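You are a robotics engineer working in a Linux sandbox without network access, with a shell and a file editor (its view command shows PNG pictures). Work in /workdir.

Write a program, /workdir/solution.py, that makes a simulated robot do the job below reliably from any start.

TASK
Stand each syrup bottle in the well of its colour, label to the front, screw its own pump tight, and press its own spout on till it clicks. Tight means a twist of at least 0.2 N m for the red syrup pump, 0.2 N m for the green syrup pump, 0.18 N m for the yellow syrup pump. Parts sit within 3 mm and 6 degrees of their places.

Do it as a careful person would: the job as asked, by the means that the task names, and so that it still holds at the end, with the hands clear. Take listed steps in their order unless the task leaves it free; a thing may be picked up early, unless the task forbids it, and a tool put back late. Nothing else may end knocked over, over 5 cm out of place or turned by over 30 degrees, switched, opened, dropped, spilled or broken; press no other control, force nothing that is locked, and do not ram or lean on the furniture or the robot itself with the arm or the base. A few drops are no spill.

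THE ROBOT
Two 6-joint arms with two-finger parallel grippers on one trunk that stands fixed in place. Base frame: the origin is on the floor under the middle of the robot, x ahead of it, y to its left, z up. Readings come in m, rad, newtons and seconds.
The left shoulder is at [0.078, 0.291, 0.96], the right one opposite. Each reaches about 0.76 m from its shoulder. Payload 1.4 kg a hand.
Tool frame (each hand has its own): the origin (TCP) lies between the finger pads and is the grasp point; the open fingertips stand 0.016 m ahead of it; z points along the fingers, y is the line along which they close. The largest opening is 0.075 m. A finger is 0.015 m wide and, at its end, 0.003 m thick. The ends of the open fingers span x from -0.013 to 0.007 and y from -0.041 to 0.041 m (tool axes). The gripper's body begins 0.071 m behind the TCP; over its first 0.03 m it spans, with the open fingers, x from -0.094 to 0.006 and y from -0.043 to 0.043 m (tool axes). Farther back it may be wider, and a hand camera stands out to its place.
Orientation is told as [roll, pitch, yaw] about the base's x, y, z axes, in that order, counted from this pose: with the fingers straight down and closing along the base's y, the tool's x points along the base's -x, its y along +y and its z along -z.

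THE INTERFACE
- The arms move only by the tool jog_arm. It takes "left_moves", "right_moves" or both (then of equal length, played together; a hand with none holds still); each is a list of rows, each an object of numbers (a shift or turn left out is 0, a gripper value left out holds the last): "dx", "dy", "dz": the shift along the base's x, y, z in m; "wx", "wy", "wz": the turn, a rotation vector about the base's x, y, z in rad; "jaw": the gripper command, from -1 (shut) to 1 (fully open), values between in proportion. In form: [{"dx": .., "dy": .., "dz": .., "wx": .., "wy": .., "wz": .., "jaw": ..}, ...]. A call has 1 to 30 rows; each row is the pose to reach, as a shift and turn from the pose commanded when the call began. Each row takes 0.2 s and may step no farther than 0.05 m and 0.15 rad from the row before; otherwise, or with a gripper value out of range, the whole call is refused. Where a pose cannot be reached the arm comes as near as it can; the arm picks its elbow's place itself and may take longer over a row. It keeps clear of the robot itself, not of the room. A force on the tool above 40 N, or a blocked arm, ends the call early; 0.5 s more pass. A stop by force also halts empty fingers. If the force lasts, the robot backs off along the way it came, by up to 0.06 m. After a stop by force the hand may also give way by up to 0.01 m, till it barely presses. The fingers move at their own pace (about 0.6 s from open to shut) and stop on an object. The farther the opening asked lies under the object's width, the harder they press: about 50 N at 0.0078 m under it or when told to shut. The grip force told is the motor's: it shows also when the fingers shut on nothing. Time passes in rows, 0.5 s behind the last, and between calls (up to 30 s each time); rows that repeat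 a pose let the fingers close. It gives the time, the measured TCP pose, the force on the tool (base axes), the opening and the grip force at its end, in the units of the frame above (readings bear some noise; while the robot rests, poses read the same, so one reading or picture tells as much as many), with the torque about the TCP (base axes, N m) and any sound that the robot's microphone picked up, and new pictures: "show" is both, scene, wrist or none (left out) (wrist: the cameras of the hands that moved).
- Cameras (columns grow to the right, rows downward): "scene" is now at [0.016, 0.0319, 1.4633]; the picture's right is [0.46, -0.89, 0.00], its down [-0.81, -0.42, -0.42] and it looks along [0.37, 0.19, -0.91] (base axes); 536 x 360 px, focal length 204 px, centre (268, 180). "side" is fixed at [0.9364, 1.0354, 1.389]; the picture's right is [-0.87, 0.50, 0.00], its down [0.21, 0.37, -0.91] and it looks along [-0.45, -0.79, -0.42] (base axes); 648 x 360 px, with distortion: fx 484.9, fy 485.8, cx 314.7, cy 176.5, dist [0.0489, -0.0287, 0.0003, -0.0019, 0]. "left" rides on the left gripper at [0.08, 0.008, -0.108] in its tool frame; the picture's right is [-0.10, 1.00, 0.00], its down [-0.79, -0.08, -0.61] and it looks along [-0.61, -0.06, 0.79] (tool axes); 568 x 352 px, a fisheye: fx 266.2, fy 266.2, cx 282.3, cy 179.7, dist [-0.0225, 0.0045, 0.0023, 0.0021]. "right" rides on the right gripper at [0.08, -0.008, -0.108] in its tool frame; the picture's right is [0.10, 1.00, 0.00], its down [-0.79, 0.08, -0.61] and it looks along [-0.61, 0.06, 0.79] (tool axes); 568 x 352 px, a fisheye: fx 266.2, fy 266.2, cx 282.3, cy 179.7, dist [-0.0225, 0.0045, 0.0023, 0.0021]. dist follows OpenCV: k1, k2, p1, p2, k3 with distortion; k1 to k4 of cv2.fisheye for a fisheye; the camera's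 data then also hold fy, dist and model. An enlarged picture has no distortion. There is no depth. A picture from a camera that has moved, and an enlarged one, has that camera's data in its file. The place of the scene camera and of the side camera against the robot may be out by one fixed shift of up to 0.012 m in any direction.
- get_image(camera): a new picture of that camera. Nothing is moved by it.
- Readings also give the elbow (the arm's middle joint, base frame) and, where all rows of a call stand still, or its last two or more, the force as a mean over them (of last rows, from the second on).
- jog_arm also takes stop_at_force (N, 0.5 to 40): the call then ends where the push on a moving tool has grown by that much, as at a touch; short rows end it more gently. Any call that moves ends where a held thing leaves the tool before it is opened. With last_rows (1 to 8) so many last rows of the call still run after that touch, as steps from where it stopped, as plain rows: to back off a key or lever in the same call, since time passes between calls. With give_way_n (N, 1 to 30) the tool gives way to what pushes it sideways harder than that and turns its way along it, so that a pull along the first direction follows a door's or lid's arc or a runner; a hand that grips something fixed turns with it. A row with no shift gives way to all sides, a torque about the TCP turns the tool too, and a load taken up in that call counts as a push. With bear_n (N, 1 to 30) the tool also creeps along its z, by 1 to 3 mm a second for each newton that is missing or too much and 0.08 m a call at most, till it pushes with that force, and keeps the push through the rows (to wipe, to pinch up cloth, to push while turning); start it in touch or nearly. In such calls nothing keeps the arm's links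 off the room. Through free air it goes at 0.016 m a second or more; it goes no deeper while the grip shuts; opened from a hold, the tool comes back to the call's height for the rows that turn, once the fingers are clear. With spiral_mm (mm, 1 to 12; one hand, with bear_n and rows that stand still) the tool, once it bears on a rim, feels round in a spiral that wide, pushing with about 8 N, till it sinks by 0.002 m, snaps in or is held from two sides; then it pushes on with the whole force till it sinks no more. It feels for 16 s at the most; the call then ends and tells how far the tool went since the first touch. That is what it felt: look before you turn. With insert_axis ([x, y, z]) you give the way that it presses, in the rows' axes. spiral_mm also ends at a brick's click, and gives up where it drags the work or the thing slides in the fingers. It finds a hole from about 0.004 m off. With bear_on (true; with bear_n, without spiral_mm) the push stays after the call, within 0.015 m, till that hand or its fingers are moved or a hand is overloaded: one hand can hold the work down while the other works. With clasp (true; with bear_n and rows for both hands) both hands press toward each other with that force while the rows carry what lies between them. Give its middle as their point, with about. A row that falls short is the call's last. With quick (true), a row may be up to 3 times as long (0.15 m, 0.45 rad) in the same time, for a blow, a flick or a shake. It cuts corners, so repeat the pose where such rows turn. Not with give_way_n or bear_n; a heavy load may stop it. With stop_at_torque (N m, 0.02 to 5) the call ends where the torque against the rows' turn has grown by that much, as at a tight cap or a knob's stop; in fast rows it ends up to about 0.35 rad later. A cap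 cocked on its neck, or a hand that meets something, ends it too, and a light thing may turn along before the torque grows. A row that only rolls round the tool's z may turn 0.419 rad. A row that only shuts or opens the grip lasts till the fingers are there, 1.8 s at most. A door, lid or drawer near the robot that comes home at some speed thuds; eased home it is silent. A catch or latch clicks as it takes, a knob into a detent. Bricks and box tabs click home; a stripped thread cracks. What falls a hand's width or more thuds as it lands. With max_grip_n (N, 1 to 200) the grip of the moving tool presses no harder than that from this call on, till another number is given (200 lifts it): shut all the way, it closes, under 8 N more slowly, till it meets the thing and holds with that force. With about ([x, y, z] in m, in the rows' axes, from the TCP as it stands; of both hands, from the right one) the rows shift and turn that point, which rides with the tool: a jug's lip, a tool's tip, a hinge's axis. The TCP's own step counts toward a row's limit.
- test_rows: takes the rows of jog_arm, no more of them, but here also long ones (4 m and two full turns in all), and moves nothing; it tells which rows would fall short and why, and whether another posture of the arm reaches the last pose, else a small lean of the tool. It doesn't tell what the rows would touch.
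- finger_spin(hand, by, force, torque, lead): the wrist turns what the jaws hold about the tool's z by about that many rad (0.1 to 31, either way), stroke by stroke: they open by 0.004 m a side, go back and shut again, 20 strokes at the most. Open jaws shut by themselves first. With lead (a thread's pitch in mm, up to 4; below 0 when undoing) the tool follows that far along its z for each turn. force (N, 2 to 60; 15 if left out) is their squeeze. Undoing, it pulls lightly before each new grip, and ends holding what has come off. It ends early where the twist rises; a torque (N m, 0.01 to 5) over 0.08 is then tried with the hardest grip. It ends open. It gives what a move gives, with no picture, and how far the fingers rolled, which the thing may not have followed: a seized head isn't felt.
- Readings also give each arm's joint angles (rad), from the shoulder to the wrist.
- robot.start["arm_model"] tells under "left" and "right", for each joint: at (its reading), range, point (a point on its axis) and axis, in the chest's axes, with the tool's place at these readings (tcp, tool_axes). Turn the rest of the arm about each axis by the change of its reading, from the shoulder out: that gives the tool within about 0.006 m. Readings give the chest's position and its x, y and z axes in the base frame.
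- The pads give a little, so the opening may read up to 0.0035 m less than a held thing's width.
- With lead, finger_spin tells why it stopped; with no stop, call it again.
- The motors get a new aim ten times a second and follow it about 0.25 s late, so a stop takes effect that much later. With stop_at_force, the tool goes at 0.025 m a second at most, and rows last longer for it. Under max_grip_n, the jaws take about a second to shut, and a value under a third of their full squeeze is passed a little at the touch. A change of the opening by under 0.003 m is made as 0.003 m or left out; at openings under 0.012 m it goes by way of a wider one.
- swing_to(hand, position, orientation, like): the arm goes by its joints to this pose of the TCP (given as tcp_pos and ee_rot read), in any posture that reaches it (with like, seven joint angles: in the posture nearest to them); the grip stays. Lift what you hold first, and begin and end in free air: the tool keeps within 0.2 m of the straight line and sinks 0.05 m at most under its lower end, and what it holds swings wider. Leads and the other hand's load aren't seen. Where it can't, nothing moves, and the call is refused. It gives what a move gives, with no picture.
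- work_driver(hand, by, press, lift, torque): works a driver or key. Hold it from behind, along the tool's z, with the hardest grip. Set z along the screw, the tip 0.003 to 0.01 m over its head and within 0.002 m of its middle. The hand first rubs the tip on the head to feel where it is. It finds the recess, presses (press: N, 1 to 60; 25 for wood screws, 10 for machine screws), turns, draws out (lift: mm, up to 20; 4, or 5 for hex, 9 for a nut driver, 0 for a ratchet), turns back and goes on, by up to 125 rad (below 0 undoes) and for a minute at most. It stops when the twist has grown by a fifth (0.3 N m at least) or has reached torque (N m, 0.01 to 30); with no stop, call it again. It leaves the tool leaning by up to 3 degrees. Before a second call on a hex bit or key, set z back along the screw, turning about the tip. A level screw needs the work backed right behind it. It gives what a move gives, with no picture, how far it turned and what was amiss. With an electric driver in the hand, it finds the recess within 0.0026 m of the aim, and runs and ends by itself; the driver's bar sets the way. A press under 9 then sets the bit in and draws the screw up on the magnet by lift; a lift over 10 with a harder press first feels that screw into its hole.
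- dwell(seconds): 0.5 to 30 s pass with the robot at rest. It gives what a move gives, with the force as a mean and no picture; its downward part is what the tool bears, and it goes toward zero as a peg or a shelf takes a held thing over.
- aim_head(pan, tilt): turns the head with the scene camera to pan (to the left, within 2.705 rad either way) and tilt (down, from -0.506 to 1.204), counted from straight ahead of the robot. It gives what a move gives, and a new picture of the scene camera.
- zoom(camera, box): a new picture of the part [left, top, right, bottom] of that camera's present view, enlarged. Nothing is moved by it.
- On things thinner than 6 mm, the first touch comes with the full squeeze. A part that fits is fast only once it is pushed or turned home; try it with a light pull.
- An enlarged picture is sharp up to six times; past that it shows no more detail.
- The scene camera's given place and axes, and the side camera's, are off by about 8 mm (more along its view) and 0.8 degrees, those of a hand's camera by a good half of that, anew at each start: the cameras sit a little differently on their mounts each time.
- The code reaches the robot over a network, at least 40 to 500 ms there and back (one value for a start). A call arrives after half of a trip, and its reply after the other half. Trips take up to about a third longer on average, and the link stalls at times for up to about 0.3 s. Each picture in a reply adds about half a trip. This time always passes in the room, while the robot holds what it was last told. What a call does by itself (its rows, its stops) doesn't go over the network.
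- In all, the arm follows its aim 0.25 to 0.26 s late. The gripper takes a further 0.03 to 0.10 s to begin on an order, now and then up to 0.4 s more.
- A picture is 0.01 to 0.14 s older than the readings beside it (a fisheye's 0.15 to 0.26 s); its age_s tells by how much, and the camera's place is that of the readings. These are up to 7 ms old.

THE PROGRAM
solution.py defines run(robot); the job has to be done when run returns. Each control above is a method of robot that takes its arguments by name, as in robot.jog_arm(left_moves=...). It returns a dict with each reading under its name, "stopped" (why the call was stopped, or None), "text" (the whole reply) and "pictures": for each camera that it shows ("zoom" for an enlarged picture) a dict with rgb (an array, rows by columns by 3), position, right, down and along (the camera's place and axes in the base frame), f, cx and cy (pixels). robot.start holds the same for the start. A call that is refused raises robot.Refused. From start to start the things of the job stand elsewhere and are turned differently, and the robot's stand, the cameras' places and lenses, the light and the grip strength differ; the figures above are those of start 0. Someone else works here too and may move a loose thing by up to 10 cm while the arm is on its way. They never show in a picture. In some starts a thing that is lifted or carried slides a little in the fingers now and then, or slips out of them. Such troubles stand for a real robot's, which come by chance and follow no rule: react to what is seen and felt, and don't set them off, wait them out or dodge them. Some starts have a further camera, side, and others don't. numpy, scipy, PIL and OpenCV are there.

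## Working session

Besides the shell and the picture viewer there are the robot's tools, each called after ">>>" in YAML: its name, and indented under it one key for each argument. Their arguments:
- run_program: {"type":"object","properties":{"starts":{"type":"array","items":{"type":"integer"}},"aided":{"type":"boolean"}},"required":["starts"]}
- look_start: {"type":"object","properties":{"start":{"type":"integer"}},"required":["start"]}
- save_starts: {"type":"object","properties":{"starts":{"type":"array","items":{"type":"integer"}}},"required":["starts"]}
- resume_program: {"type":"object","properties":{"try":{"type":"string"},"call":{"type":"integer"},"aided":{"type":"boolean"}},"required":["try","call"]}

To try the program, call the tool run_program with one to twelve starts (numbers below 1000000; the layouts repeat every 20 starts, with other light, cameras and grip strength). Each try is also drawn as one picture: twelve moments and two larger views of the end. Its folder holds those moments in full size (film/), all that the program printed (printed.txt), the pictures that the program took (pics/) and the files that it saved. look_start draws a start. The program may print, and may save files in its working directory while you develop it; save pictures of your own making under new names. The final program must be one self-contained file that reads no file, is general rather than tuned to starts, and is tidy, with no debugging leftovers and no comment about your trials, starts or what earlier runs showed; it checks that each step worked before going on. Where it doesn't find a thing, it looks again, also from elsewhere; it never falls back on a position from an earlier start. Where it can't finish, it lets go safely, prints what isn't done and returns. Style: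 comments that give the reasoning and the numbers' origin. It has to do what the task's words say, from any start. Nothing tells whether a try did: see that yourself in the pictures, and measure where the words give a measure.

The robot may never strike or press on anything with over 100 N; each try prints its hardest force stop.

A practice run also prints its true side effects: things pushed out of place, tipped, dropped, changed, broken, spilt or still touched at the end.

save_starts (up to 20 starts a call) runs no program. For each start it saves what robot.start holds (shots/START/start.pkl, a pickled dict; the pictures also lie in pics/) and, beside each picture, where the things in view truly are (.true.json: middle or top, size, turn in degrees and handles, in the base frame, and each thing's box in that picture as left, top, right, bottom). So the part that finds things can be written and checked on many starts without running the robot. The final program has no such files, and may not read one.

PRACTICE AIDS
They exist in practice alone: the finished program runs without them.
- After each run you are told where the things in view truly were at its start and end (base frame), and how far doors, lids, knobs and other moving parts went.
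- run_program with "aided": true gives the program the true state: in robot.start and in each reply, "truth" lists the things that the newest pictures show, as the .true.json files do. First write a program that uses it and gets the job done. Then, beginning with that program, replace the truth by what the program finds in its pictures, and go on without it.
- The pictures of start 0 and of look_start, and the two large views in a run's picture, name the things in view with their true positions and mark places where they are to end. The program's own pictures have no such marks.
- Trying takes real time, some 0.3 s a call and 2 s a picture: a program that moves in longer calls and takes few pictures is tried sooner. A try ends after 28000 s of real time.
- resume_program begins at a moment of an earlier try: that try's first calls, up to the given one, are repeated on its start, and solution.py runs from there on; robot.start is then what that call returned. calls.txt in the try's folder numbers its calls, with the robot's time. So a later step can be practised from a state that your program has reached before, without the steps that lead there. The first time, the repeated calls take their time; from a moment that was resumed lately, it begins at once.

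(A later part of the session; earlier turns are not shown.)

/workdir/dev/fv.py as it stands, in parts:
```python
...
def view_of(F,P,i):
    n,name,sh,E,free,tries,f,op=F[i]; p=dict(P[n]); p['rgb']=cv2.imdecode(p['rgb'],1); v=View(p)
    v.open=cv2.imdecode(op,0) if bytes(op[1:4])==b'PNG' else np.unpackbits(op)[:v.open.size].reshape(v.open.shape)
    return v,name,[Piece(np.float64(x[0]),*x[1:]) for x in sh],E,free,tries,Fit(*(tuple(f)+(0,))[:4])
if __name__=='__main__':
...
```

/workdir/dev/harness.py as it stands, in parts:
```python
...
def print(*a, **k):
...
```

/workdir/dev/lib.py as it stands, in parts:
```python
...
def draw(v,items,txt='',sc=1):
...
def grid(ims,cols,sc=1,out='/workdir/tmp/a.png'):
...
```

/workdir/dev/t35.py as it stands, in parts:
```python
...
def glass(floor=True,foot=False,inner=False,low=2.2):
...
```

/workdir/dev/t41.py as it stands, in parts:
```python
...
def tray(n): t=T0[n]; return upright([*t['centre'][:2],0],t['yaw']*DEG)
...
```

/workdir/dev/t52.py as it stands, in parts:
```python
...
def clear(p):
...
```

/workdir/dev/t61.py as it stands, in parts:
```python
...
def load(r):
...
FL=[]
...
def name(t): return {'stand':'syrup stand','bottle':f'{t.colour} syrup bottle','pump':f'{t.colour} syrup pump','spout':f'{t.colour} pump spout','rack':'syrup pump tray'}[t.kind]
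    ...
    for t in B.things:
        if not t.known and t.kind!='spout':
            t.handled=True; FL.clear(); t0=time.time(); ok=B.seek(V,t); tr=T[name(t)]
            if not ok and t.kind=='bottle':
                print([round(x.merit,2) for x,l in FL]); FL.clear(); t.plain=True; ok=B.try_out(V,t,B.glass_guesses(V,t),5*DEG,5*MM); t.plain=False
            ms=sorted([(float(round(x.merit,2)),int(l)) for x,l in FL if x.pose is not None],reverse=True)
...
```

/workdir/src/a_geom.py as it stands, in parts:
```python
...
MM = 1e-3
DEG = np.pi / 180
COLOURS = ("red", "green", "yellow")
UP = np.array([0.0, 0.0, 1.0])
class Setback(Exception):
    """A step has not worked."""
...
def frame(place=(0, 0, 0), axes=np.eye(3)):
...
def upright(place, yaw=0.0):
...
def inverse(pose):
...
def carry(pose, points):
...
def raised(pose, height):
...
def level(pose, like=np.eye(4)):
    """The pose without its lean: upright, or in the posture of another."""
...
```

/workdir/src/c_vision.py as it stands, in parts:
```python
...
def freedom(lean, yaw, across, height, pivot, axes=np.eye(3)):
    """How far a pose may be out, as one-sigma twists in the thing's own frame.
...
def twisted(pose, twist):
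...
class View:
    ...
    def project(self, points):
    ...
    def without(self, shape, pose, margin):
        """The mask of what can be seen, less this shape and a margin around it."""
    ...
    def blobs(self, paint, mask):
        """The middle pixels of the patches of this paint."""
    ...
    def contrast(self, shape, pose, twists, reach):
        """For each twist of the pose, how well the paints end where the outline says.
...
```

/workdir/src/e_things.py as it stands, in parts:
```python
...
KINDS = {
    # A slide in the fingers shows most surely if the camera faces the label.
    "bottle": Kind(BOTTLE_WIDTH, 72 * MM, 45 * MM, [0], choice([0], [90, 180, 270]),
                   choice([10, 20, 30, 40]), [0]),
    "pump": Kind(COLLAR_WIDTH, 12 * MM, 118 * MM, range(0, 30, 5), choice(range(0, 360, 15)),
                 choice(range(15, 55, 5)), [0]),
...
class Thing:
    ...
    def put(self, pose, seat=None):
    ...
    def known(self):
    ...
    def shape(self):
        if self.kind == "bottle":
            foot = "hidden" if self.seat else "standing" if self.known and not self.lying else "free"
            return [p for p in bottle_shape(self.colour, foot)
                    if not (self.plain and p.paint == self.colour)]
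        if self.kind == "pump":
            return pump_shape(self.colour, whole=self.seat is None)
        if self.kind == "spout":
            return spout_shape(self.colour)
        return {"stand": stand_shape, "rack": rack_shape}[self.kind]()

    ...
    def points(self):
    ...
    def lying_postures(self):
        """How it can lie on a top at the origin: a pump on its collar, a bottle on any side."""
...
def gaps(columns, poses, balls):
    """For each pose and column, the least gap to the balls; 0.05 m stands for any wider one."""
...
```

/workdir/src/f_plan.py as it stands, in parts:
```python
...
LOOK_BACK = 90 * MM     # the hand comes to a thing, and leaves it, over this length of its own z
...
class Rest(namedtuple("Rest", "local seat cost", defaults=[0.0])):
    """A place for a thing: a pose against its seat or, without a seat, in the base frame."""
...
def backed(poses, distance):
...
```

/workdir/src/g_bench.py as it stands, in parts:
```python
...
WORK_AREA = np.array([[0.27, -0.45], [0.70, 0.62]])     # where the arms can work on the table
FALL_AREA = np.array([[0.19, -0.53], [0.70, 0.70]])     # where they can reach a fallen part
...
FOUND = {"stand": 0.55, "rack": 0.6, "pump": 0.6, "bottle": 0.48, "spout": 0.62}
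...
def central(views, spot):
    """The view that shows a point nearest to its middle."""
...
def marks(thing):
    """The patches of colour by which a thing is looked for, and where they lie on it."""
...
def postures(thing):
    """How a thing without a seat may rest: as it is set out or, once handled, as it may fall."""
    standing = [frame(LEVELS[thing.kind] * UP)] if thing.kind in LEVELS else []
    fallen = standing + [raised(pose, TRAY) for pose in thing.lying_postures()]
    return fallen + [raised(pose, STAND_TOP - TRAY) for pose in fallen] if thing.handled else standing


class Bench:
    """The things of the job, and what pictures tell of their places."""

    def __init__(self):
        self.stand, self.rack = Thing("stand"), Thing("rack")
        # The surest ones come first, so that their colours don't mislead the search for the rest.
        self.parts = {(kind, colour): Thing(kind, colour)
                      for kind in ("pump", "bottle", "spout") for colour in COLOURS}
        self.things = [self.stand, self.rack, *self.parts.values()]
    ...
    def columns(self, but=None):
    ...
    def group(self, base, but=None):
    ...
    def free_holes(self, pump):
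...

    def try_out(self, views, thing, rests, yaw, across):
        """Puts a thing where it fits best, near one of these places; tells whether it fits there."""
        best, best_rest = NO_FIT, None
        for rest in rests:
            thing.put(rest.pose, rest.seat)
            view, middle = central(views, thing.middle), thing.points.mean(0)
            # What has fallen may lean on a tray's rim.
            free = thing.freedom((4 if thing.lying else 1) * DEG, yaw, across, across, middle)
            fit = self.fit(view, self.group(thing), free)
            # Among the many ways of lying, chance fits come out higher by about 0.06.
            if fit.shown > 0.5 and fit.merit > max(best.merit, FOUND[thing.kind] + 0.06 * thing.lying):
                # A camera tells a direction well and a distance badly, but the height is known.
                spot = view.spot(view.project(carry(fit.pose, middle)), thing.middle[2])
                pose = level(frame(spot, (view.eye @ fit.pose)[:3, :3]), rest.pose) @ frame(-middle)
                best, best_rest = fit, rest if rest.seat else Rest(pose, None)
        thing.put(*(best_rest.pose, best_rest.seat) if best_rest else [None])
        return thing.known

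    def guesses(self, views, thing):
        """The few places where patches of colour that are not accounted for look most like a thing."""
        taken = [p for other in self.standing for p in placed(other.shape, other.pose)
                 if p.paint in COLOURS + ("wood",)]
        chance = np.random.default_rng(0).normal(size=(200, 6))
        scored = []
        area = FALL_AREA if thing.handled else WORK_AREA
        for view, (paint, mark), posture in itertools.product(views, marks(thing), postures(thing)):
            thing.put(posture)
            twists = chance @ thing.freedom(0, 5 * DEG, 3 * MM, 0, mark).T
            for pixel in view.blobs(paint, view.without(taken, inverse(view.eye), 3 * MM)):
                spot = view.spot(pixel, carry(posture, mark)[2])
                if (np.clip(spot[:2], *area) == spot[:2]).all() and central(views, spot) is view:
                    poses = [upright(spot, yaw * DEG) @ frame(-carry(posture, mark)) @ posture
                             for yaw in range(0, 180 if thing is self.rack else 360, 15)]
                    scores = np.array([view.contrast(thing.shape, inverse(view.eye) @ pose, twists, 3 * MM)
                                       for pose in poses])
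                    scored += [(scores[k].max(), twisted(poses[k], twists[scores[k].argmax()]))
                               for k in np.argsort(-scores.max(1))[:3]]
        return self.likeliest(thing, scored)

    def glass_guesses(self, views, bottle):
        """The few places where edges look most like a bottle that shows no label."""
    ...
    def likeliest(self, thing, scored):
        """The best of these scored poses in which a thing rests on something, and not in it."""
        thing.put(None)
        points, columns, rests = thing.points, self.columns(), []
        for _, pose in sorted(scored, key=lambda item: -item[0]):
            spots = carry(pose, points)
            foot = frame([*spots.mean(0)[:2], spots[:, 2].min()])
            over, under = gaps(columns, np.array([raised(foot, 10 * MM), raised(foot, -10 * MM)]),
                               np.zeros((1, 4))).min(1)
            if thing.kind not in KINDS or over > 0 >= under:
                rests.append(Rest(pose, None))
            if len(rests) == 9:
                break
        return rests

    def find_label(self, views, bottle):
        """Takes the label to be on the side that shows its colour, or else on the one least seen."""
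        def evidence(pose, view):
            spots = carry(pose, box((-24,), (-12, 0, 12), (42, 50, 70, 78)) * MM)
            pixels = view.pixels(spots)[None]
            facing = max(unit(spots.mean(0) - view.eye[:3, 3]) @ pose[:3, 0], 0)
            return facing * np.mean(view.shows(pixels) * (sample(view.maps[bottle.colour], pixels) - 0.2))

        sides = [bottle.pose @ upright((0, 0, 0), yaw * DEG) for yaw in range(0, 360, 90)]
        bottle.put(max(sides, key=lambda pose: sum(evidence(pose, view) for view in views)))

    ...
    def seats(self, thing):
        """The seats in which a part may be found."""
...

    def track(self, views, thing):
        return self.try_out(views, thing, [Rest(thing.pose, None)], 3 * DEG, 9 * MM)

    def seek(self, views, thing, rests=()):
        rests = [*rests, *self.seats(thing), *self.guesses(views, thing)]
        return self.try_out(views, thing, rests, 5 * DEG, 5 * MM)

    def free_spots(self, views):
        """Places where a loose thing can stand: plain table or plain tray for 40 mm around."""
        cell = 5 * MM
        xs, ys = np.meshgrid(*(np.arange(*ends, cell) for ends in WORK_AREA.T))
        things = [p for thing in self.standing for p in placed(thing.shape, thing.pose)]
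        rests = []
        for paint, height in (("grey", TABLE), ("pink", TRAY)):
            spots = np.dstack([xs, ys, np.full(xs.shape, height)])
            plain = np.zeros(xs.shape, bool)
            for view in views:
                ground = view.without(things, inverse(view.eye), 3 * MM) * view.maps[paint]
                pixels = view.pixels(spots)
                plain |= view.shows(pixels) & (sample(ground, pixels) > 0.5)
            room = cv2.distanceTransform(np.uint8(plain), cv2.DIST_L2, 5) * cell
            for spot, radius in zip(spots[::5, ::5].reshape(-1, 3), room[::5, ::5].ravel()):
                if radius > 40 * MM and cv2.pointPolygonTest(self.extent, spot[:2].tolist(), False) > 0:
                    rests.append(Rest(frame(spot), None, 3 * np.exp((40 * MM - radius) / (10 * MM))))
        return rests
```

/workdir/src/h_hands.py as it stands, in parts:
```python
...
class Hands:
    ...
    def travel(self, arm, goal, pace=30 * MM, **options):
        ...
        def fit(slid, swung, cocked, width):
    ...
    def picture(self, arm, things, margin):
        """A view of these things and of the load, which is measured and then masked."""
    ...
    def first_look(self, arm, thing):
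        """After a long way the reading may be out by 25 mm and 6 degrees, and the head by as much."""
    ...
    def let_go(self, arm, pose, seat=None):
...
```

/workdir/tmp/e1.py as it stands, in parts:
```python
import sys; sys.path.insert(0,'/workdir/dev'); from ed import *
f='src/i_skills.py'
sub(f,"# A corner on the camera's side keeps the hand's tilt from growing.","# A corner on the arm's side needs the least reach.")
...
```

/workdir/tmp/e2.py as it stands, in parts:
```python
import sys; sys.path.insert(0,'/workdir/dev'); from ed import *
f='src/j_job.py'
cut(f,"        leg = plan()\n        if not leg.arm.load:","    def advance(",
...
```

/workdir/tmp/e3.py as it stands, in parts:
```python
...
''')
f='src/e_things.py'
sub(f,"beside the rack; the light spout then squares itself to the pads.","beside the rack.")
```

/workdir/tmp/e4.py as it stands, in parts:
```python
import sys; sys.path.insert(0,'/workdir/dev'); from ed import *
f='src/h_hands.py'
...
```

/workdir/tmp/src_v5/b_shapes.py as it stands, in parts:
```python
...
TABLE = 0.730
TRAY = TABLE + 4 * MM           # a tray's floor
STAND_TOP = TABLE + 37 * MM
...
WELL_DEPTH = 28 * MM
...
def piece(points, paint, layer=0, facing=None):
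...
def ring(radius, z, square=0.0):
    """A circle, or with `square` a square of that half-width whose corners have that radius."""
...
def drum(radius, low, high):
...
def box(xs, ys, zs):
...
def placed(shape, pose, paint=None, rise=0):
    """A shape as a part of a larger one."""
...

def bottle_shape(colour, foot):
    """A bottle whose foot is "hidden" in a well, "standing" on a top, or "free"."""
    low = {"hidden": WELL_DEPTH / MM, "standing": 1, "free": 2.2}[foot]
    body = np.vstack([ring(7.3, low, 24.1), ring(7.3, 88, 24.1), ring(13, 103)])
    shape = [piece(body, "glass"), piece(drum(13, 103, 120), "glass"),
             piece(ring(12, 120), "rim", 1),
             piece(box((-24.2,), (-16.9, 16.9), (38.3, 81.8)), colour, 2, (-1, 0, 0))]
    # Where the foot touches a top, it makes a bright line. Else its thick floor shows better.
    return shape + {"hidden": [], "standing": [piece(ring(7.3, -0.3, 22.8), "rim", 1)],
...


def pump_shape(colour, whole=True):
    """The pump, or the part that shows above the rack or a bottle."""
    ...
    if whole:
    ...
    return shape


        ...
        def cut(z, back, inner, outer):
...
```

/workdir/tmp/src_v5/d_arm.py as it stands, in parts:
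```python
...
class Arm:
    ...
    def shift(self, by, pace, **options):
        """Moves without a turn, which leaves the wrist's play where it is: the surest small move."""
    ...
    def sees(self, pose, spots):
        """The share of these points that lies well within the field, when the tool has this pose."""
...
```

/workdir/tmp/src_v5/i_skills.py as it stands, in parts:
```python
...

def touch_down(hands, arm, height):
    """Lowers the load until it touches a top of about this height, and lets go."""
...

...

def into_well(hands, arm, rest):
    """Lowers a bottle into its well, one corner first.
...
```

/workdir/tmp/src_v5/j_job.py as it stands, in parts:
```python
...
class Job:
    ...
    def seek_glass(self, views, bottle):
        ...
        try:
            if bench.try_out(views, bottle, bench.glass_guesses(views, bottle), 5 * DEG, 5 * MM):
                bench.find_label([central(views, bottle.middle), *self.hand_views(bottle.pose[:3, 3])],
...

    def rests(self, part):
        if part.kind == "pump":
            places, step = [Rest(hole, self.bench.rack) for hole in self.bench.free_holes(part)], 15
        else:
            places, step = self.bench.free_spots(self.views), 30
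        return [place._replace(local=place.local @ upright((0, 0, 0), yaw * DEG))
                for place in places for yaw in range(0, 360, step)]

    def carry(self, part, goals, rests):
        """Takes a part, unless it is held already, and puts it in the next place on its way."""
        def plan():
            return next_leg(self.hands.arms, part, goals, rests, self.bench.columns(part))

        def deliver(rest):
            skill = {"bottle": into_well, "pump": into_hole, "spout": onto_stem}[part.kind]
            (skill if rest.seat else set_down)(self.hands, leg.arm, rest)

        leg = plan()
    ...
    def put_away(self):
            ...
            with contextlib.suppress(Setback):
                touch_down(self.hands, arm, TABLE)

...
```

```bash
cd /workdir; python3 - <<'E'
import sys; sys.path.insert(0,'/workdir/dev'); from ed import *
sub('src/g_bench.py','over > 0 > under','over > 0 >= under')
E
cd dev; (python3 t61.py 10 11 12 13 20 > /tmp/o1 &  python3 t61.py 22 23 26 27 29 > /tmp/o2; wait); cat /tmp/o1 /tmp/o2 | sed 's/np.float64//g' | cut -c1-170
```

```text
10 the red pump true [0.513, 0.467, 0.746] 82 | found [-8. 31.  5.] lying True [(0.75, 1), (0.75, 1), (0.64, 1), (0.57, 1), (0.55, 1)] 4s
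10 the green pump true [0.514, -0.234, 0.071] 88 | found None lying False [(0.48, 1), (0.48, 1), (0.46, 1), (0.45, 1), (0.42, 1)] 4s
10 the red bottle true [0.476, 0.206, 0.827] 0 | found [-7. 22.  0.] lying False [(0.66, 0), (0.65, 0), (0.46, 1), (0.46, 0), (0.34, 1)] 15s
11 the red pump true [0.453, 0.003, 0.746] 88 | found [9. 3. 5.] lying True [(0.74, 1), (0.73, 1), (0.57, 1), (0.53, 1), (0.49, 1)] 4s
11 the green pump true [0.335, -0.15, 0.749] 93 | found [6. 0. 2.] lying True [(0.89, 1), (0.89, 1), (0.64, 1), (0.48, 1), (0.45, 1)] 2s
11 the yellow bottle true [0.413, 0.278, 0.763] 101 | found [10. 10. -5.] lying True [(0.66, 1), (0.65, 1), (0.64, 1), (0.51, 1), (0.48, 1)] 6s
12 the red pump true [-0.333, 0.387, 0.016] 88 | found None lying False [(0.49, 1), (0.48, 1), (0.44, 1), (0.42, 1), (0.42, 1)] 4s
12 the green pump true [0.266, 0.2, 0.746] 88 | found [3. 1. 5.] lying True [(0.9, 1), (0.9, 1), (0.89, 1), (0.61, 1), (0.46, 1)] 3s
12 the green bottle true [0.473, 0.409, 0.758] 90 | found [ 9.  7. -0.] lying True [(0.73, 1), (0.7, 1), (0.67, 1), (0.47, 1), (0.42, 1)] 7s
13 the green pump true [0.491, -0.027, 0.746] 88 | found [-2. -1.  5.] lying True [(0.83, 1), (0.83, 1), (0.66, 1), (0.47, 1), (0.45, 1)] 2s
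13 the yellow pump true [0.317, 0.354, 0.016] 88 | found None lying False [(0.55, 1), (0.53, 1), (0.49, 1), (0.48, 1), (0.48, 1)] 2s
[(0.2), (0.3), (0.34), (0.31), (0.31), (0.34), (0.32), (0.31), (0.35), (0.3)]
13 the yellow bottle true [0.399, 0.192, 0.754] 90 | found None lying False [(0.51, 1), (0.46, 1), (0.41, 1), (0.4, 1), (0.37, 1)] 34s
20 the green pump true [0.326, 0.435, 0.749] 88 | found [ 1. 26.  2.] lying True [(0.86, 1), (0.86, 1), (0.57, 1), (0.57, 1), (0.56, 1)] 2s
20 the yellow pump true [0.014, 0.198, 0.062] 88 | found None lying False [(0.51, 1), (0.5, 1), (0.47, 1), (0.44, 1), (0.43, 1)] 2s
20 the yellow bottle true [0.47, 0.329, 0.794] 0 | found [ 5. 21.  0.] lying False [(0.68, 0), (0.68, 0), (0.68, 0), (0.65, 1), (0.63, 1)] 6s
22 the red pump true [0.472, -0.134, 0.75] 88 | found [-8.  5.  1.] lying True [(0.76, 1), (0.76, 1), (0.69, 1), (0.47, 1), (0.46, 1)] 4s
22 the green pump true [0.378, -0.023, 0.746] 88 | found [-9.  5.  5.] lying True [(0.91, 1), (0.91, 1), (0.9, 1), (0.48, 1), (0.44, 1)] 2s
[(0.25), (0.27), (0.3), (0.26), (0.37), (0.14), (0.21), (0.26), (0.25), (0.29)]
22 the green bottle true [0.428, 0.102, 0.754] 90 | found [ 153. -341.    4.] lying True [(0.71, 1), (0.46, 1), (0.38, 1), (0.36, 1), (0.34, 1)] 34s
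23 the red pump true [0.397, 0.071, 0.745] 88 | found [ 1. -6.  6.] lying True [(0.9, 1), (0.9, 1), (0.55, 1), (0.45, 1), (0.43, 1)] 3s
23 the green pump true [0.256, 0.138, 0.735] 68 | found [-1. -9. 16.] lying True [(0.88, 1), (0.87, 1), (0.59, 1), (0.53, 1), (0.45, 1)] 3s
[(0.25), (0.21), (0.33), (0.23), (0.25), (0.15), (0.21), (0.2), (0.23), (0.15)]
23 the red bottle true [0.344, 0.221, 0.76] 90 | found [268.  28.  -2.] lying True [(0.76, 1), (0.57, 1), (0.39, 1), (0.36, 1), (0.32, 1)] 35s
26 the red pump true [0.416, -0.266, 0.75] 89 | found None lying False [(0.51, 1), (0.48, 1), (0.47, 1), (0.47, 1), (0.47, 1)] 3s
26 the yellow pump true [0.237, -0.126, 0.034] 117 | found None lying False [(0.57, 1), (0.57, 1), (0.55, 1), (0.49, 1), (0.47, 1)] 2s
26 the yellow bottle true [0.463, 0.203, 0.79] 0 | found [10. -2.  4.] lying False [(0.71, 0), (0.71, 0), (0.71, 0), (0.52, 1), (0.51, 1)] 5s
27 the red pump true [0.366, -0.012, 0.745] 88 | found [ 6. 10.  6.] lying True [(0.9, 1), (0.9, 1), (0.57, 1), (0.54, 1), (0.51, 1)] 4s
27 the yellow pump true [0.499, 0.336, 0.749] 86 | found [11. 24.  2.] lying True [(0.79, 1), (0.77, 1), (0.62, 1), (0.49, 1), (0.49, 1)] 3s
[(0.29), (0.52), (0.52), (0.47), (0.46), (0.45), (0.38), (0.36), (0.36), (0.31)]
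27 the yellow bottle true [0.487, 0.305, 0.771] 78 | found [   1. -498.  -13.] lying True [(0.71, 1), (0.69, 1), (0.52, 1), (0.48, 1), (0.39, 1)] 34s
29 the red pump true [0.347, 0.043, 0.77] 111 | found None lying False [(0.54, 1), (0.5, 1), (0.49, 1), (0.33, 1), (0.33, 1)] 3s
29 the green pump true [0.429, 0.289, 0.75] 88 | found [-20.  -9.   1.] lying True [(0.8, 1), (0.8, 1), (0.61, 1), (0.23, 0), (0.17, 0)] 1s
[(0.26), (0.22), (0.2), (0.17)]
29 the green bottle true [0.32, 0.152, 0.754] 90 | found None lying False [(0.52, 1), (0.41, 1), (0.4, 1), (0.35, 1), (0.33, 1)] 33s
```

```bash
cd /workdir/dev; cat > t62.py <<'E'
from t61 import *
ims=[]
for r in (13,22,23,29):
    V,T,st=load(r); B=Bench()
    for t in B.things:
        if str(t) in st: t.put(st[str(t)][0], B.rack if 'rack' in st[str(t)][1] else None)
    t=[t for t in B.things if t.kind=='bottle' and not t.known][0]; t.handled=t.plain=True
    c=np.array(T[name(t)]['centre']); P=postures(t)[1]
    R=[Rest(upright([c[0],c[1],0],y*DEG)@P,None) for y in range(0,360,15)]
    FL.clear(); best=(-1,None)
    for x in R:
        t.put(x.pose); v=central(V,t.middle); f_=B.fit(v,[t],t.freedom(4*DEG,7*DEG,12*MM,5*MM,t.points.mean(0)))
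        if f_.merit>best[0]: best=(f_.merit,f_,v)
    m,f_,v=best; u=np.int32(v.project(carry(f_.pose,[0,0,0.06]))); u=np.clip(u,70,[536-70,360-70])
    a=draw(v,[],sc=3); b=draw(v,[(t.shape,f_.pose)],sc=3)
    for im in (a,b): ims.append(im[3*(u[1]-70):3*(u[1]+70),3*(u[0]-70):3*(u[0]+70)])
    print(r,m,f_.score)
grid(ims,4,0.9)
E
python3 t62.py
```

```text
13 0.5079412192174109 0.6624203821656051
22 0.47558186868946306 0.6538461538461539
23 0.38133703509635036 0.5620915032679739
29 0.5295433935809618 0.7025316455696202
```

View /workdir/tmp/a.png

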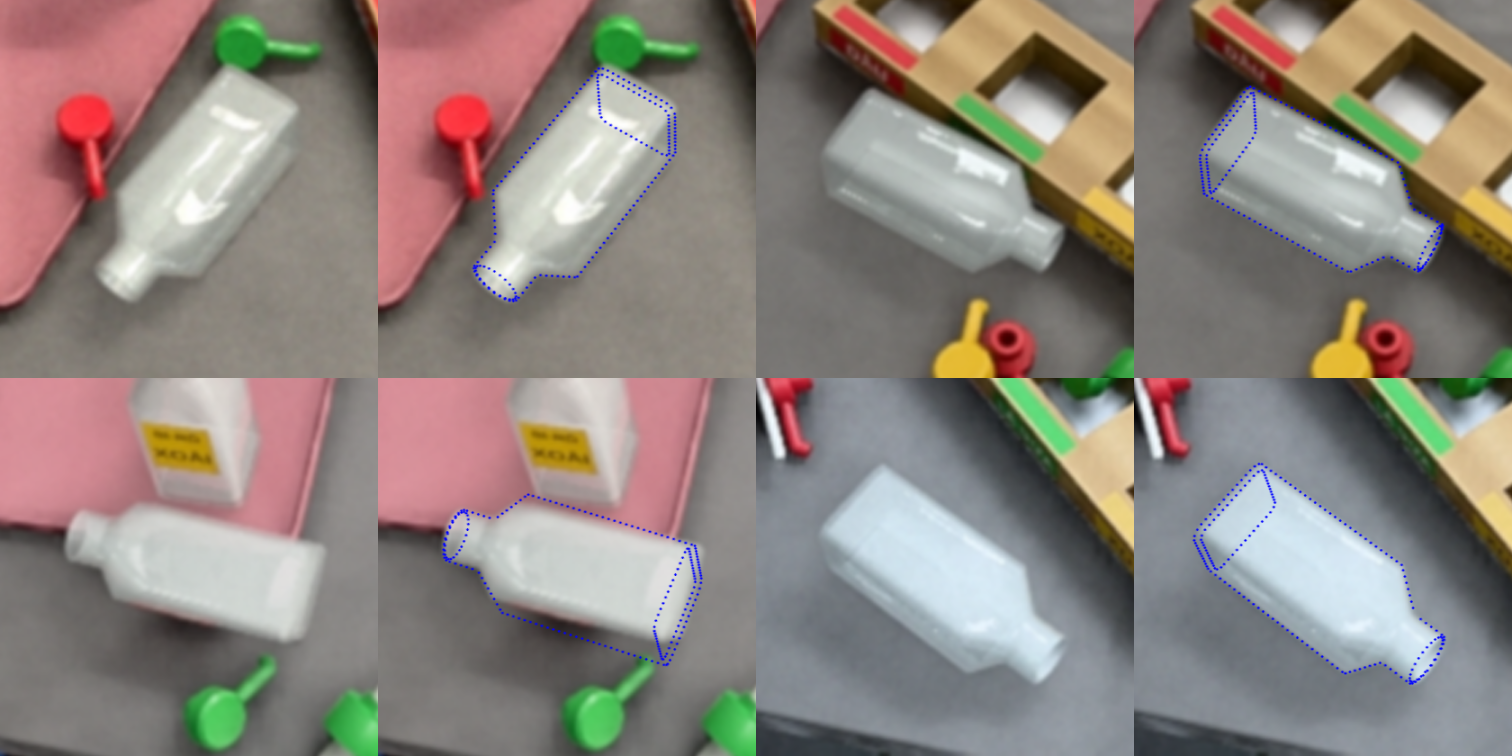

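```bash
cd /workdir; python3 - <<'E'
import sys; sys.path.insert(0,'/workdir/dev'); from ed import *
cut('src/b_shapes.py','def bottle_shape','def pump_shape','''def bottle_shape(colour, state):
    """A bottle that is "seated" in a well, "standing" or "lying" on a top, or "held"."""
    low = {"seated": WELL_DEPTH / MM, "standing": 1, "lying": 0.5, "held": 2.2}[state]
    body = np.vstack([ring(7.3, low, 24.1), ring(7.3, 88, 24.1), ring(13, 103)])
    shape = [piece(body, "glass"), piece(drum(13, 103, 120), "glass"),
             piece(box((-24.2,), (-16.9, 16.9), (38.3, 81.8)), colour, 2, (-1, 0, 0))]
    mouth = piece(ring(12, 120), "rim", 1)
    # Where the foot touches a top, it makes a bright line. Else its thick floor shows better.
    return shape + {"seated": [mouth], "lying": [],
                    "standing": [mouth, piece(ring(7.3, -0.3, 22.8), "rim", 1)],
                    "held": [mouth, piece(ring(5, 4.5, 21.9), "glass", 1)]}[state]


''')
cut('src/e_things.py','''            foot = "hidden"''','''                    if not (self.plain''','''            resting = "lying" if self.lying else "standing"
            state = "seated" if self.seat else resting if self.known else "held"
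            return [p for p in bottle_shape(self.colour, state)
''')
cut('src/g_bench.py','''        points, columns, rests = thing.points''','''            if len(rests) == 9''','''        points, columns, rests = thing.points, self.columns(), []
        # The thing's core, two thirds its size, allows for the error of a guess.
        core = np.c_[(2 * points[::4] + points.mean(0)) / 3, 0 * points[::4, 0]]
        for _, pose in sorted(scored, key=lambda item: -item[0]):
            spots = carry(pose, points)
            under = frame([*spots.mean(0)[:2], spots[:, 2].min() - 10 * MM])
            if thing.kind not in KINDS or (gaps(columns, pose[None], core).min() > 0
                                           >= gaps(columns, under[None], np.zeros((1, 4))).min()):
                rests.append(Rest(pose, None))
''')
sub('dev/t61.py',"and t.kind!='spout':","and t.kind=='bottle':")
E
cd dev; (python3 t61.py 10 11 12 13 20 > /tmp/o1 &  python3 t61.py 22 23 26 27 29 > /tmp/o2; wait); cat /tmp/o1 /tmp/o2 | sed 's/np.float64//g' | cut -c1-170; python3 t62.py
```

```text
10 the red bottle true [0.476, 0.206, 0.827] 0 | found [ -4.  24. -36.] lying True [(0.56, 1), (0.54, 1), (0.45, 1), (0.43, 1), (0.42, 1)] 11s
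11 the yellow bottle true [0.413, 0.278, 0.763] 101 | found [10. 11. -5.] lying True [(0.81, 1), (0.8, 1), (0.8, 1), (0.64, 1), (0.64, 1)] 4s
12 the green bottle true [0.473, 0.409, 0.758] 90 | found [10.  8. -0.] lying True [(0.89, 1), (0.87, 1), (0.84, 1), (0.69, 1), (0.64, 1)] 6s
[(0.2), (0.39), (0.41), (0.41), (0.43), (0.34), (0.36), (0.37), (0.31), (0.38)]
13 the yellow bottle true [0.399, 0.192, 0.754] 90 | found [-4.  1.  4.] lying True [(0.84, 1), (0.82, 1), (0.64, 1), (0.58, 1), (0.5, 1)] 26s
20 the yellow bottle true [0.47, 0.329, 0.794] 0 | found [ 5. 21.  0.] lying False [(0.69, 0), (0.68, 0), (0.67, 0), (0.65, 1), (0.64, 1)] 5s
[(0.25), (0.39), (0.41), (0.42), (0.42), (0.38), (0.36), (0.37), (0.41), (0.41)]
22 the green bottle true [0.428, 0.102, 0.754] 90 | found [-10.   4.   4.] lying True [(0.95, 1), (0.65, 1), (0.57, 1), (0.54, 1), (0.5, 1)] 26s
[(0.25), (0.37), (0.45), (0.36), (0.41), (0.4), (0.31), (0.24), (0.43), (0.31)]
23 the red bottle true [0.344, 0.221, 0.76] 90 | found [ 6. -7. -2.] lying True [(0.62, 1), (0.48, 1), (0.48, 1), (0.46, 1), (0.45, 1)] 27s
26 the yellow bottle true [0.463, 0.203, 0.79] 0 | found [10. -2.  4.] lying False [(0.71, 0), (0.71, 0), (0.62, 1), (0.61, 1), (0.57, 1)] 4s
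27 the yellow bottle true [0.487, 0.305, 0.771] 78 | found [ 18.  25. -13.] lying True [(0.68, 1), (0.68, 1), (0.68, 1), (0.68, 1), (0.62, 1)] 5s
[(0.25), (0.26), (0.28), (0.35), (0.36), (0.35), (0.27), (0.34), (0.25), (0.26)]
29 the green bottle true [0.32, 0.152, 0.754] 90 | found [-21.  -6.   4.] lying True [(0.86, 1), (0.81, 1), (0.65, 1), (0.63, 1), (0.54, 1)] 25s
13 0.8467610641074564 0.9072164948453608
22 0.9532964099287685 1.0
23 0.5618876561303441 0.6354166666666666
29 0.8595825962911458 0.96875
```

```bash
cd /workdir; python3 - <<'E'
import sys; sys.path.insert(0,'/workdir/dev'); from ed import *
cut('src/g_bench.py','''    def try_out''','''    def find_label''','''    def try_out(self, views, thing, rests, yaw, across):
        """Puts a thing where it fits best, near one of these places; tells whether it fits there."""
        best, best_merit = None, FOUND[thing.kind]
        for rest in rests:
            thing.put(rest.pose, rest.seat)
            view, middle = central(views, thing.middle), thing.points.mean(0)
            # What has fallen may lean on a tray's rim, and with that freedom it fits better.
            free = thing.freedom((4 if thing.lying else 1) * DEG, yaw, across, across, middle)
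            fit = self.fit(view, self.group(thing), free)
            merit = fit.merit - 0.08 * thing.lying
            if fit.shown > 0.5 and merit > best_merit:
                # A camera tells a direction well and a distance badly, but the height is known.
                spot = view.spot(view.project(carry(fit.pose, middle)), thing.middle[2])
                pose = level(frame(spot, (view.eye @ fit.pose)[:3, :3]), rest.pose) @ frame(-middle)
                best, best_merit = rest if rest.seat else Rest(pose, None), merit
        thing.put(*(best.pose, best.seat) if best else [None])
        return thing.known

    def guesses(self, views, thing, posture):
        """Scored poses at the patches of a thing's colour that are not accounted for."""
        taken = [p for other in self.standing if other is not thing
                 for p in placed(other.shape, other.pose) if p.paint in COLOURS + ("wood",)]
        chance = np.random.default_rng(0).normal(size=(200, 6))
        area = FALL_AREA if thing.handled else WORK_AREA
        for view, (paint, mark) in itertools.product(views, marks(thing)):
            twists = chance @ thing.freedom(0, 5 * DEG, 3 * MM, 0, mark).T
            for pixel in view.blobs(paint, view.without(taken, inverse(view.eye), 3 * MM)):
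                spot = view.spot(pixel, carry(posture, mark)[2])
                if (np.clip(spot[:2], *area) == spot[:2]).all() and central(views, spot) is view:
                    poses = [upright(spot, yaw * DEG) @ frame(-carry(posture, mark)) @ posture
                             for yaw in range(0, 180 if thing is self.rack else 360, 15)]
                    scores = np.array([view.contrast(thing.shape, inverse(view.eye) @ pose,
                                                     twists, 3 * MM) for pose in poses])
                    for k in np.argsort(-scores.max(1))[:3]:
                        yield scores[k].max(), twisted(poses[k], twists[scores[k].argmax()])

    def glass_guesses(self, views, bottle, posture):
        """Scored poses all over the work area, for a bottle that shows no label."""
        cell = 80 * MM
        steps = np.arange(-cell / 2, cell / 2, 4 * MM)
        shifts = box(steps, steps, (0,))
        spots = box(*(np.arange(low + cell / 2, high, cell) for low, high in WORK_AREA.T), (0,))
        for spot, yaw in itertools.product(spots, range(0, 360 if bottle.lying else 90, 15)):
            pose = upright(spot, yaw * DEG) @ posture
            view, twists = central(views, pose[:3, 3]), np.c_[0 * shifts, shifts @ pose[:3, :3]]
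            scores = view.contrast(bottle.shape, inverse(view.eye) @ pose, twists, 3 * MM)
            yield scores.max(), twisted(pose, twists[scores.argmax()])

    def bears(self, thing, pose):
        """Whether a part in this pose would rest on something, and not in it."""
        points, columns = thing.points, self.columns(thing)
        # Its core, of two thirds its size, allows for the error of a guess.
        core = np.c_[(2 * points + points.mean(0)) / 3, np.zeros(len(points))]
        spots = carry(pose, points)
        under = np.array([[*spots.mean(0)[:2], spots[:, 2].min() - 10 * MM, 0]])
        return gaps(columns, pose[None], core).min() > 0 >= gaps(columns, frame()[None], under).min()

    def seek(self, views, thing, rests=()):
        """Tries these places, a part's seats, and the nine best guesses for each posture."""
        rests = [*rests, *self.seats(thing)]
        for posture in postures(thing):
            thing.put(posture)
            guesses = (self.glass_guesses if thing.plain else self.guesses)(views, thing, posture)
            poses = (pose for _, pose in sorted(guesses, key=lambda guess: -guess[0])
                     if not (thing.handled or thing.plain) or self.bears(thing, pose))
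            rests += [Rest(pose, None) for pose in itertools.islice(poses, 9)]
        return self.try_out(views, thing, rests, 5 * DEG, 5 * MM)

    def track(self, views, thing):
        return self.try_out(views, thing, [Rest(thing.pose, None)], 3 * DEG, 9 * MM)

''')
cut('src/g_bench.py','''    def track(self, views, thing):
        return self.try_out(views, thing, [Rest(thing.pose, None)], 3 * DEG, 9 * MM)

    def seek(self, views, thing, rests=()):
        rests = [*rests, *self.seats(thing), *self.guesses''','''    def free_spots''','')
cut('src/g_bench.py','''    fallen = standing + [''','''class Bench''','''    if not thing.handled:
        return standing
    # Without its label, a bottle looks the same on whichever side it lies.
    lying = thing.lying_postures()[:1 if thing.plain else 4]
    low = standing + [raised(pose, TRAY) for pose in lying]
    return low + [raised(pose, STAND_TOP - TRAY) for pose in low]


''')
sub('src/j_job.py','''bench.try_out(views, bottle, bench.glass_guesses(views, bottle), 5 * DEG, 5 * MM)''','''bench.seek(views, bottle)''')
sub('dev/t61.py',"ok=B.try_out(V,t,B.glass_guesses(V,t),5*DEG,5*MM)","ok=B.seek(V,t)")
sub('dev/t61.py',"print([round(x.merit,2) for x,l in FL]);","print(max([round(x.merit,2) for x,l in FL]));")
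sub('dev/t61.py',"and t.kind=='bottle':\n            t.h","and t.kind!='spout':\n            t.h")
E
cd dev; (python3 t61.py 10 11 12 13 20 > /tmp/o1 &  python3 t61.py 22 23 26 27 29 > /tmp/o2; wait); cat /tmp/o1 /tmp/o2 | sed 's/np.float64//g' | cut -c1-150
```

```text
10 the red pump true [0.513, 0.467, 0.746] 82 | found [-8. 31.  5.] lying True [(0.75, 1), (0.75, 1), (0.64, 1), (0.57, 1), (0.55, 1)] 5s
10 the green pump true [0.514, -0.234, 0.071] 88 | found None lying False [(0.48, 1), (0.48, 1), (0.46, 1), (0.45, 1), (0.42, 1)] 4s
10 the red bottle true [0.476, 0.206, 0.827] 0 | found [-7. 22.  0.] lying False [(0.66, 0), (0.65, 0), (0.65, 0), (0.56, 1), (0.54, 1)] 22s
11 the red pump true [0.453, 0.003, 0.746] 88 | found [9. 3. 5.] lying True [(0.74, 1), (0.73, 1), (0.57, 1), (0.53, 1), (0.49, 1)] 4s
11 the green pump true [0.335, -0.15, 0.749] 93 | found [6. 0. 2.] lying True [(0.89, 1), (0.89, 1), (0.64, 1), (0.48, 1), (0.2, 0)] 1s
11 the yellow bottle true [0.413, 0.278, 0.763] 101 | found [10. 11. -5.] lying True [(0.81, 1), (0.8, 1), (0.8, 1), (0.64, 1), (0.64, 1)] 9s
12 the red pump true [-0.333, 0.387, 0.016] 88 | found None lying False [(0.49, 1), (0.48, 1), (0.44, 1), (0.42, 1), (0.42, 1)] 4s
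12 the green pump true [0.266, 0.2, 0.746] 88 | found [3. 1. 5.] lying True [(0.9, 1), (0.9, 1), (0.89, 1), (0.61, 1), (0.2, 0)] 2s
12 the green bottle true [0.473, 0.409, 0.758] 90 | found [10.  8. -0.] lying True [(0.89, 1), (0.87, 1), (0.84, 1), (0.69, 1), (0.64, 1)] 13s
13 the green pump true [0.491, -0.027, 0.746] 88 | found [-2. -1.  5.] lying True [(0.83, 1), (0.83, 1), (0.66, 1), (0.47, 1), (0.45, 1)] 3s
13 the yellow pump true [0.317, 0.354, 0.016] 88 | found None lying False [(0.47, 1), (0.21, 0), (0.17, 0)] 1s
0.39
13 the yellow bottle true [0.399, 0.192, 0.754] 90 | found [-4.  1.  4.] lying True [(0.84, 1), (0.82, 1), (0.64, 1), (0.59, 1), (0.58, 1)] 32s
20 the green pump true [0.326, 0.435, 0.749] 88 | found [ 1. 26.  2.] lying True [(0.86, 1), (0.86, 1), (0.57, 1), (0.57, 1), (0.56, 1)] 2s
20 the yellow pump true [0.014, 0.198, 0.062] 88 | found None lying False [(0.51, 1), (0.5, 1), (0.47, 1), (0.43, 1), (0.17, 0)] 2s
20 the yellow bottle true [0.47, 0.329, 0.794] 0 | found [ 5. 21.  0.] lying False [(0.69, 0), (0.68, 0), (0.67, 0), (0.65, 1), (0.64, 1)] 10s
22 the red pump true [0.472, -0.134, 0.75] 88 | found [-8.  5.  1.] lying True [(0.76, 1), (0.76, 1), (0.69, 1), (0.47, 1), (0.46, 1)] 4s
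22 the green pump true [0.378, -0.023, 0.746] 88 | found [-9.  5.  5.] lying True [(0.91, 1), (0.91, 1), (0.9, 1), (0.44, 1), (0.44, 1)] 2s
0.41
22 the green bottle true [0.428, 0.102, 0.754] 90 | found [-10.   4.   4.] lying True [(0.95, 1), (0.65, 1), (0.6, 1), (0.57, 1), (0.54, 1)] 35s
23 the red pump true [0.397, 0.071, 0.745] 88 | found [ 1. -6.  6.] lying True [(0.9, 1), (0.9, 1), (0.55, 1), (0.45, 1), (0.43, 1)] 2s
23 the green pump true [0.256, 0.138, 0.735] 68 | found [-1. -9. 16.] lying True [(0.88, 1), (0.87, 1), (0.53, 1), (0.45, 1), (0.42, 1)] 3s
0.49
23 the red bottle true [0.344, 0.221, 0.76] 90 | found [ 6. -7. -2.] lying True [(0.62, 1), (0.57, 1), (0.54, 1), (0.52, 1), (0.5, 1)] 40s
26 the red pump true [0.416, -0.266, 0.75] 89 | found None lying False [(0.51, 1), (0.48, 1), (0.47, 1), (0.47, 1), (0.43, 1)] 3s
26 the yellow pump true [0.237, -0.126, 0.034] 117 | found None lying False [(0.55, 1), (0.49, 1), (0.47, 1), (0.43, 1), (0.23, 0)] 1s
26 the yellow bottle true [0.463, 0.203, 0.79] 0 | found [10. -2.  4.] lying False [(0.71, 0), (0.71, 0), (0.71, 0), (0.62, 1), (0.61, 1)] 7s
27 the red pump true [0.366, -0.012, 0.745] 88 | found [ 6. 10.  6.] lying True [(0.9, 1), (0.9, 1), (0.57, 1), (0.54, 1), (0.51, 1)] 4s
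27 the yellow pump true [0.499, 0.336, 0.749] 86 | found [11. 24.  2.] lying True [(0.79, 1), (0.77, 1), (0.49, 1), (0.49, 1), (0.48, 1)] 3s
0.43
27 the yellow bottle true [0.487, 0.305, 0.771] 78 | found [ -44. -125.   20.] lying True [(0.65, 1), (0.64, 1), (0.63, 1), (0.6, 1), (0.56, 1)] 36s
29 the red pump true [0.347, 0.043, 0.77] 111 | found None lying False [(0.54, 1), (0.5, 1), (0.49, 1), (0.44, 1), (0.26, 0)] 3s
29 the green pump true [0.429, 0.289, 0.75] 88 | found [-20.  -9.   1.] lying True [(0.8, 1), (0.8, 1), (0.61, 1), (0.23, 0), (0.17, 0)] 1s
0.25
29 the green bottle true [0.32, 0.152, 0.754] 90 | found [-21.  -6.   4.] lying True [(0.86, 1), (0.81, 1), (0.65, 1), (0.63, 1), (0.54, 1)] 31s
```

```bash
cd /workdir; python3 - <<'E'
import sys; sys.path.insert(0,'/workdir/dev'); from ed import *
sub('src/g_bench.py','''            # What has fallen may lean on a tray's rim, and with that freedom it fits better.
''','''            # What has fallen may lean on a tray's rim.
''')
sub('src/g_bench.py','''            merit = fit.merit - 0.08 * thing.lying
''','''            # With that freedom chance fits come out higher, most of all those of plain glass.
            merit = fit.merit - thing.lying * (0.2 if thing.plain else 0.08)
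''')
cut('src/i_skills.py','def touch_down','def into_well','''def touch_down(hands, arm, pose):
    """Lowers the load until it touches the top on which it would have this pose, and lets go."""
    def lowest(pose):
        return carry(pose, arm.load.points)[:, 2].min()

    # Friction in the joints may feign one touch, but not two at the same height.
    for _ in range(6):
        before = lowest(arm.load_pose)
        if not arm.shift((lowest(pose) - 30 * MM - before) * UP, 1.5 * MM, stop_at_force=6):
            break
        if before - lowest(arm.load_pose) < 1.5 * MM:
            resting = level(arm.load_pose, pose)
            return hands.let_go(arm, raised(resting, lowest(pose) - lowest(resting)))
    raise Setback(f"{arm.load} finds nothing to rest on")


def set_down(hands, arm, rest):
    """Puts the load on the table or a tray."""
    stand = hands.bench.stand
    hover = raised(rest.pose, 40 * MM) @ inverse(arm.hold)
    hands.travel(arm, backed(hover, LOOK_BACK / 2))
    if stand.known and arm.sees(arm.pose, stand.spots) > 0.4:
        hands.first_look(arm, stand)
    else:
        hands.picture(arm, [], 18 * MM)
    hands.travel(arm, raised(rest.pose, 25 * MM) @ inverse(arm.hold), 10 * MM)
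    touch_down(hands, arm, rest.pose)


''')
sub('src/j_job.py','touch_down(self.hands, arm, TABLE)','touch_down(self.hands, arm, postures(arm.load)[0])')
cut('src/j_job.py','''    def rests(self, part):''','''    def carry(self''','''    def rests(self, part):
        """The places where a part can wait. One that has fallen over may also be laid down again."""
        def turned(places, step, posture=np.eye(4)):
            return [place._replace(local=place.local @ upright((0, 0, 0), yaw * DEG) @ posture)
                    for place in places for yaw in range(0, 360, step)]

        bench, spots = self.bench, self.bench.free_spots(self.views)
        holes = [Rest(hole, bench.rack) for hole in bench.free_holes(part)]
        rests = turned(holes, 15) if part.kind == "pump" else turned(spots, 30)
        if part.lying is not None and spots:
            lying = turned(sorted(spots, key=lambda spot: spot.cost)[::len(spots) // 25 + 1], 30, part.lying)
            gap = gaps(bench.columns(part)[1:], np.array([rest.pose for rest in lying]),
                       np.c_[part.points, np.zeros(len(part.points))]).min(1)
            rests += [rest for rest, room in zip(lying, gap) if room > 15 * MM]
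        return rests

''')
E
grep -n "lying" src/*.py | cut -c1-150
```

```text
src/b_shapes.py:81:    """A bottle that is "seated" in a well, "standing" or "lying" on a top, or "held"."""
src/b_shapes.py:82:    low = {"seated": WELL_DEPTH / MM, "standing": 1, "lying": 0.5, "held": 2.2}[state]
src/b_shapes.py:88:    return shape + {"seated": [mouth], "lying": [],
src/e_things.py:40:        self.lying = False      # whether it lay on its side when it was last at rest
src/e_things.py:49:        self.lying = pose is not None and pose[2, 2] < 0.5
src/e_things.py:62:            resting = "lying" if self.lying else "standing"
src/e_things.py:86:        yaw *= self.kind != "pump" or self.lying
src/e_things.py:89:    def lying_postures(self):
src/f_plan.py:107:    tilts = {**kind.tilts, **STEEP_TILTS} if thing.lying else kind.tilts
src/f_plan.py:118:        steep = thing.lying & (-choices[:, 2, 2] < np.cos((max(kind.tilts) + 8) * DEG))
src/g_bench.py:31:    lying = thing.lying_postures()[:1 if thing.plain else 4]
src/g_bench.py:32:    low = standing + [raised(pose, TRAY) for pose in lying]
src/g_bench.py:87:            free = thing.freedom((4 if thing.lying else 1) * DEG, yaw, across, across, middle)
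src/g_bench.py:90:            merit = fit.merit - thing.lying * (0.2 if thing.plain else 0.08)
src/g_bench.py:123:        for spot, yaw in itertools.product(spots, range(0, 360 if bottle.lying else 90, 15)):
src/j_job.py:103:        if part.lying is not None and spots:
src/j_job.py:104:            lying = turned(sorted(spots, key=lambda spot: spot.cost)[::len(spots) // 25 + 1], 30, part.lying)
src/j_job.py:105:            gap = gaps(bench.columns(part)[1:], np.array([rest.pose for rest in lying]),
src/j_job.py:107:            rests += [rest for rest, room in zip(lying, gap) if room > 15 * MM]
```

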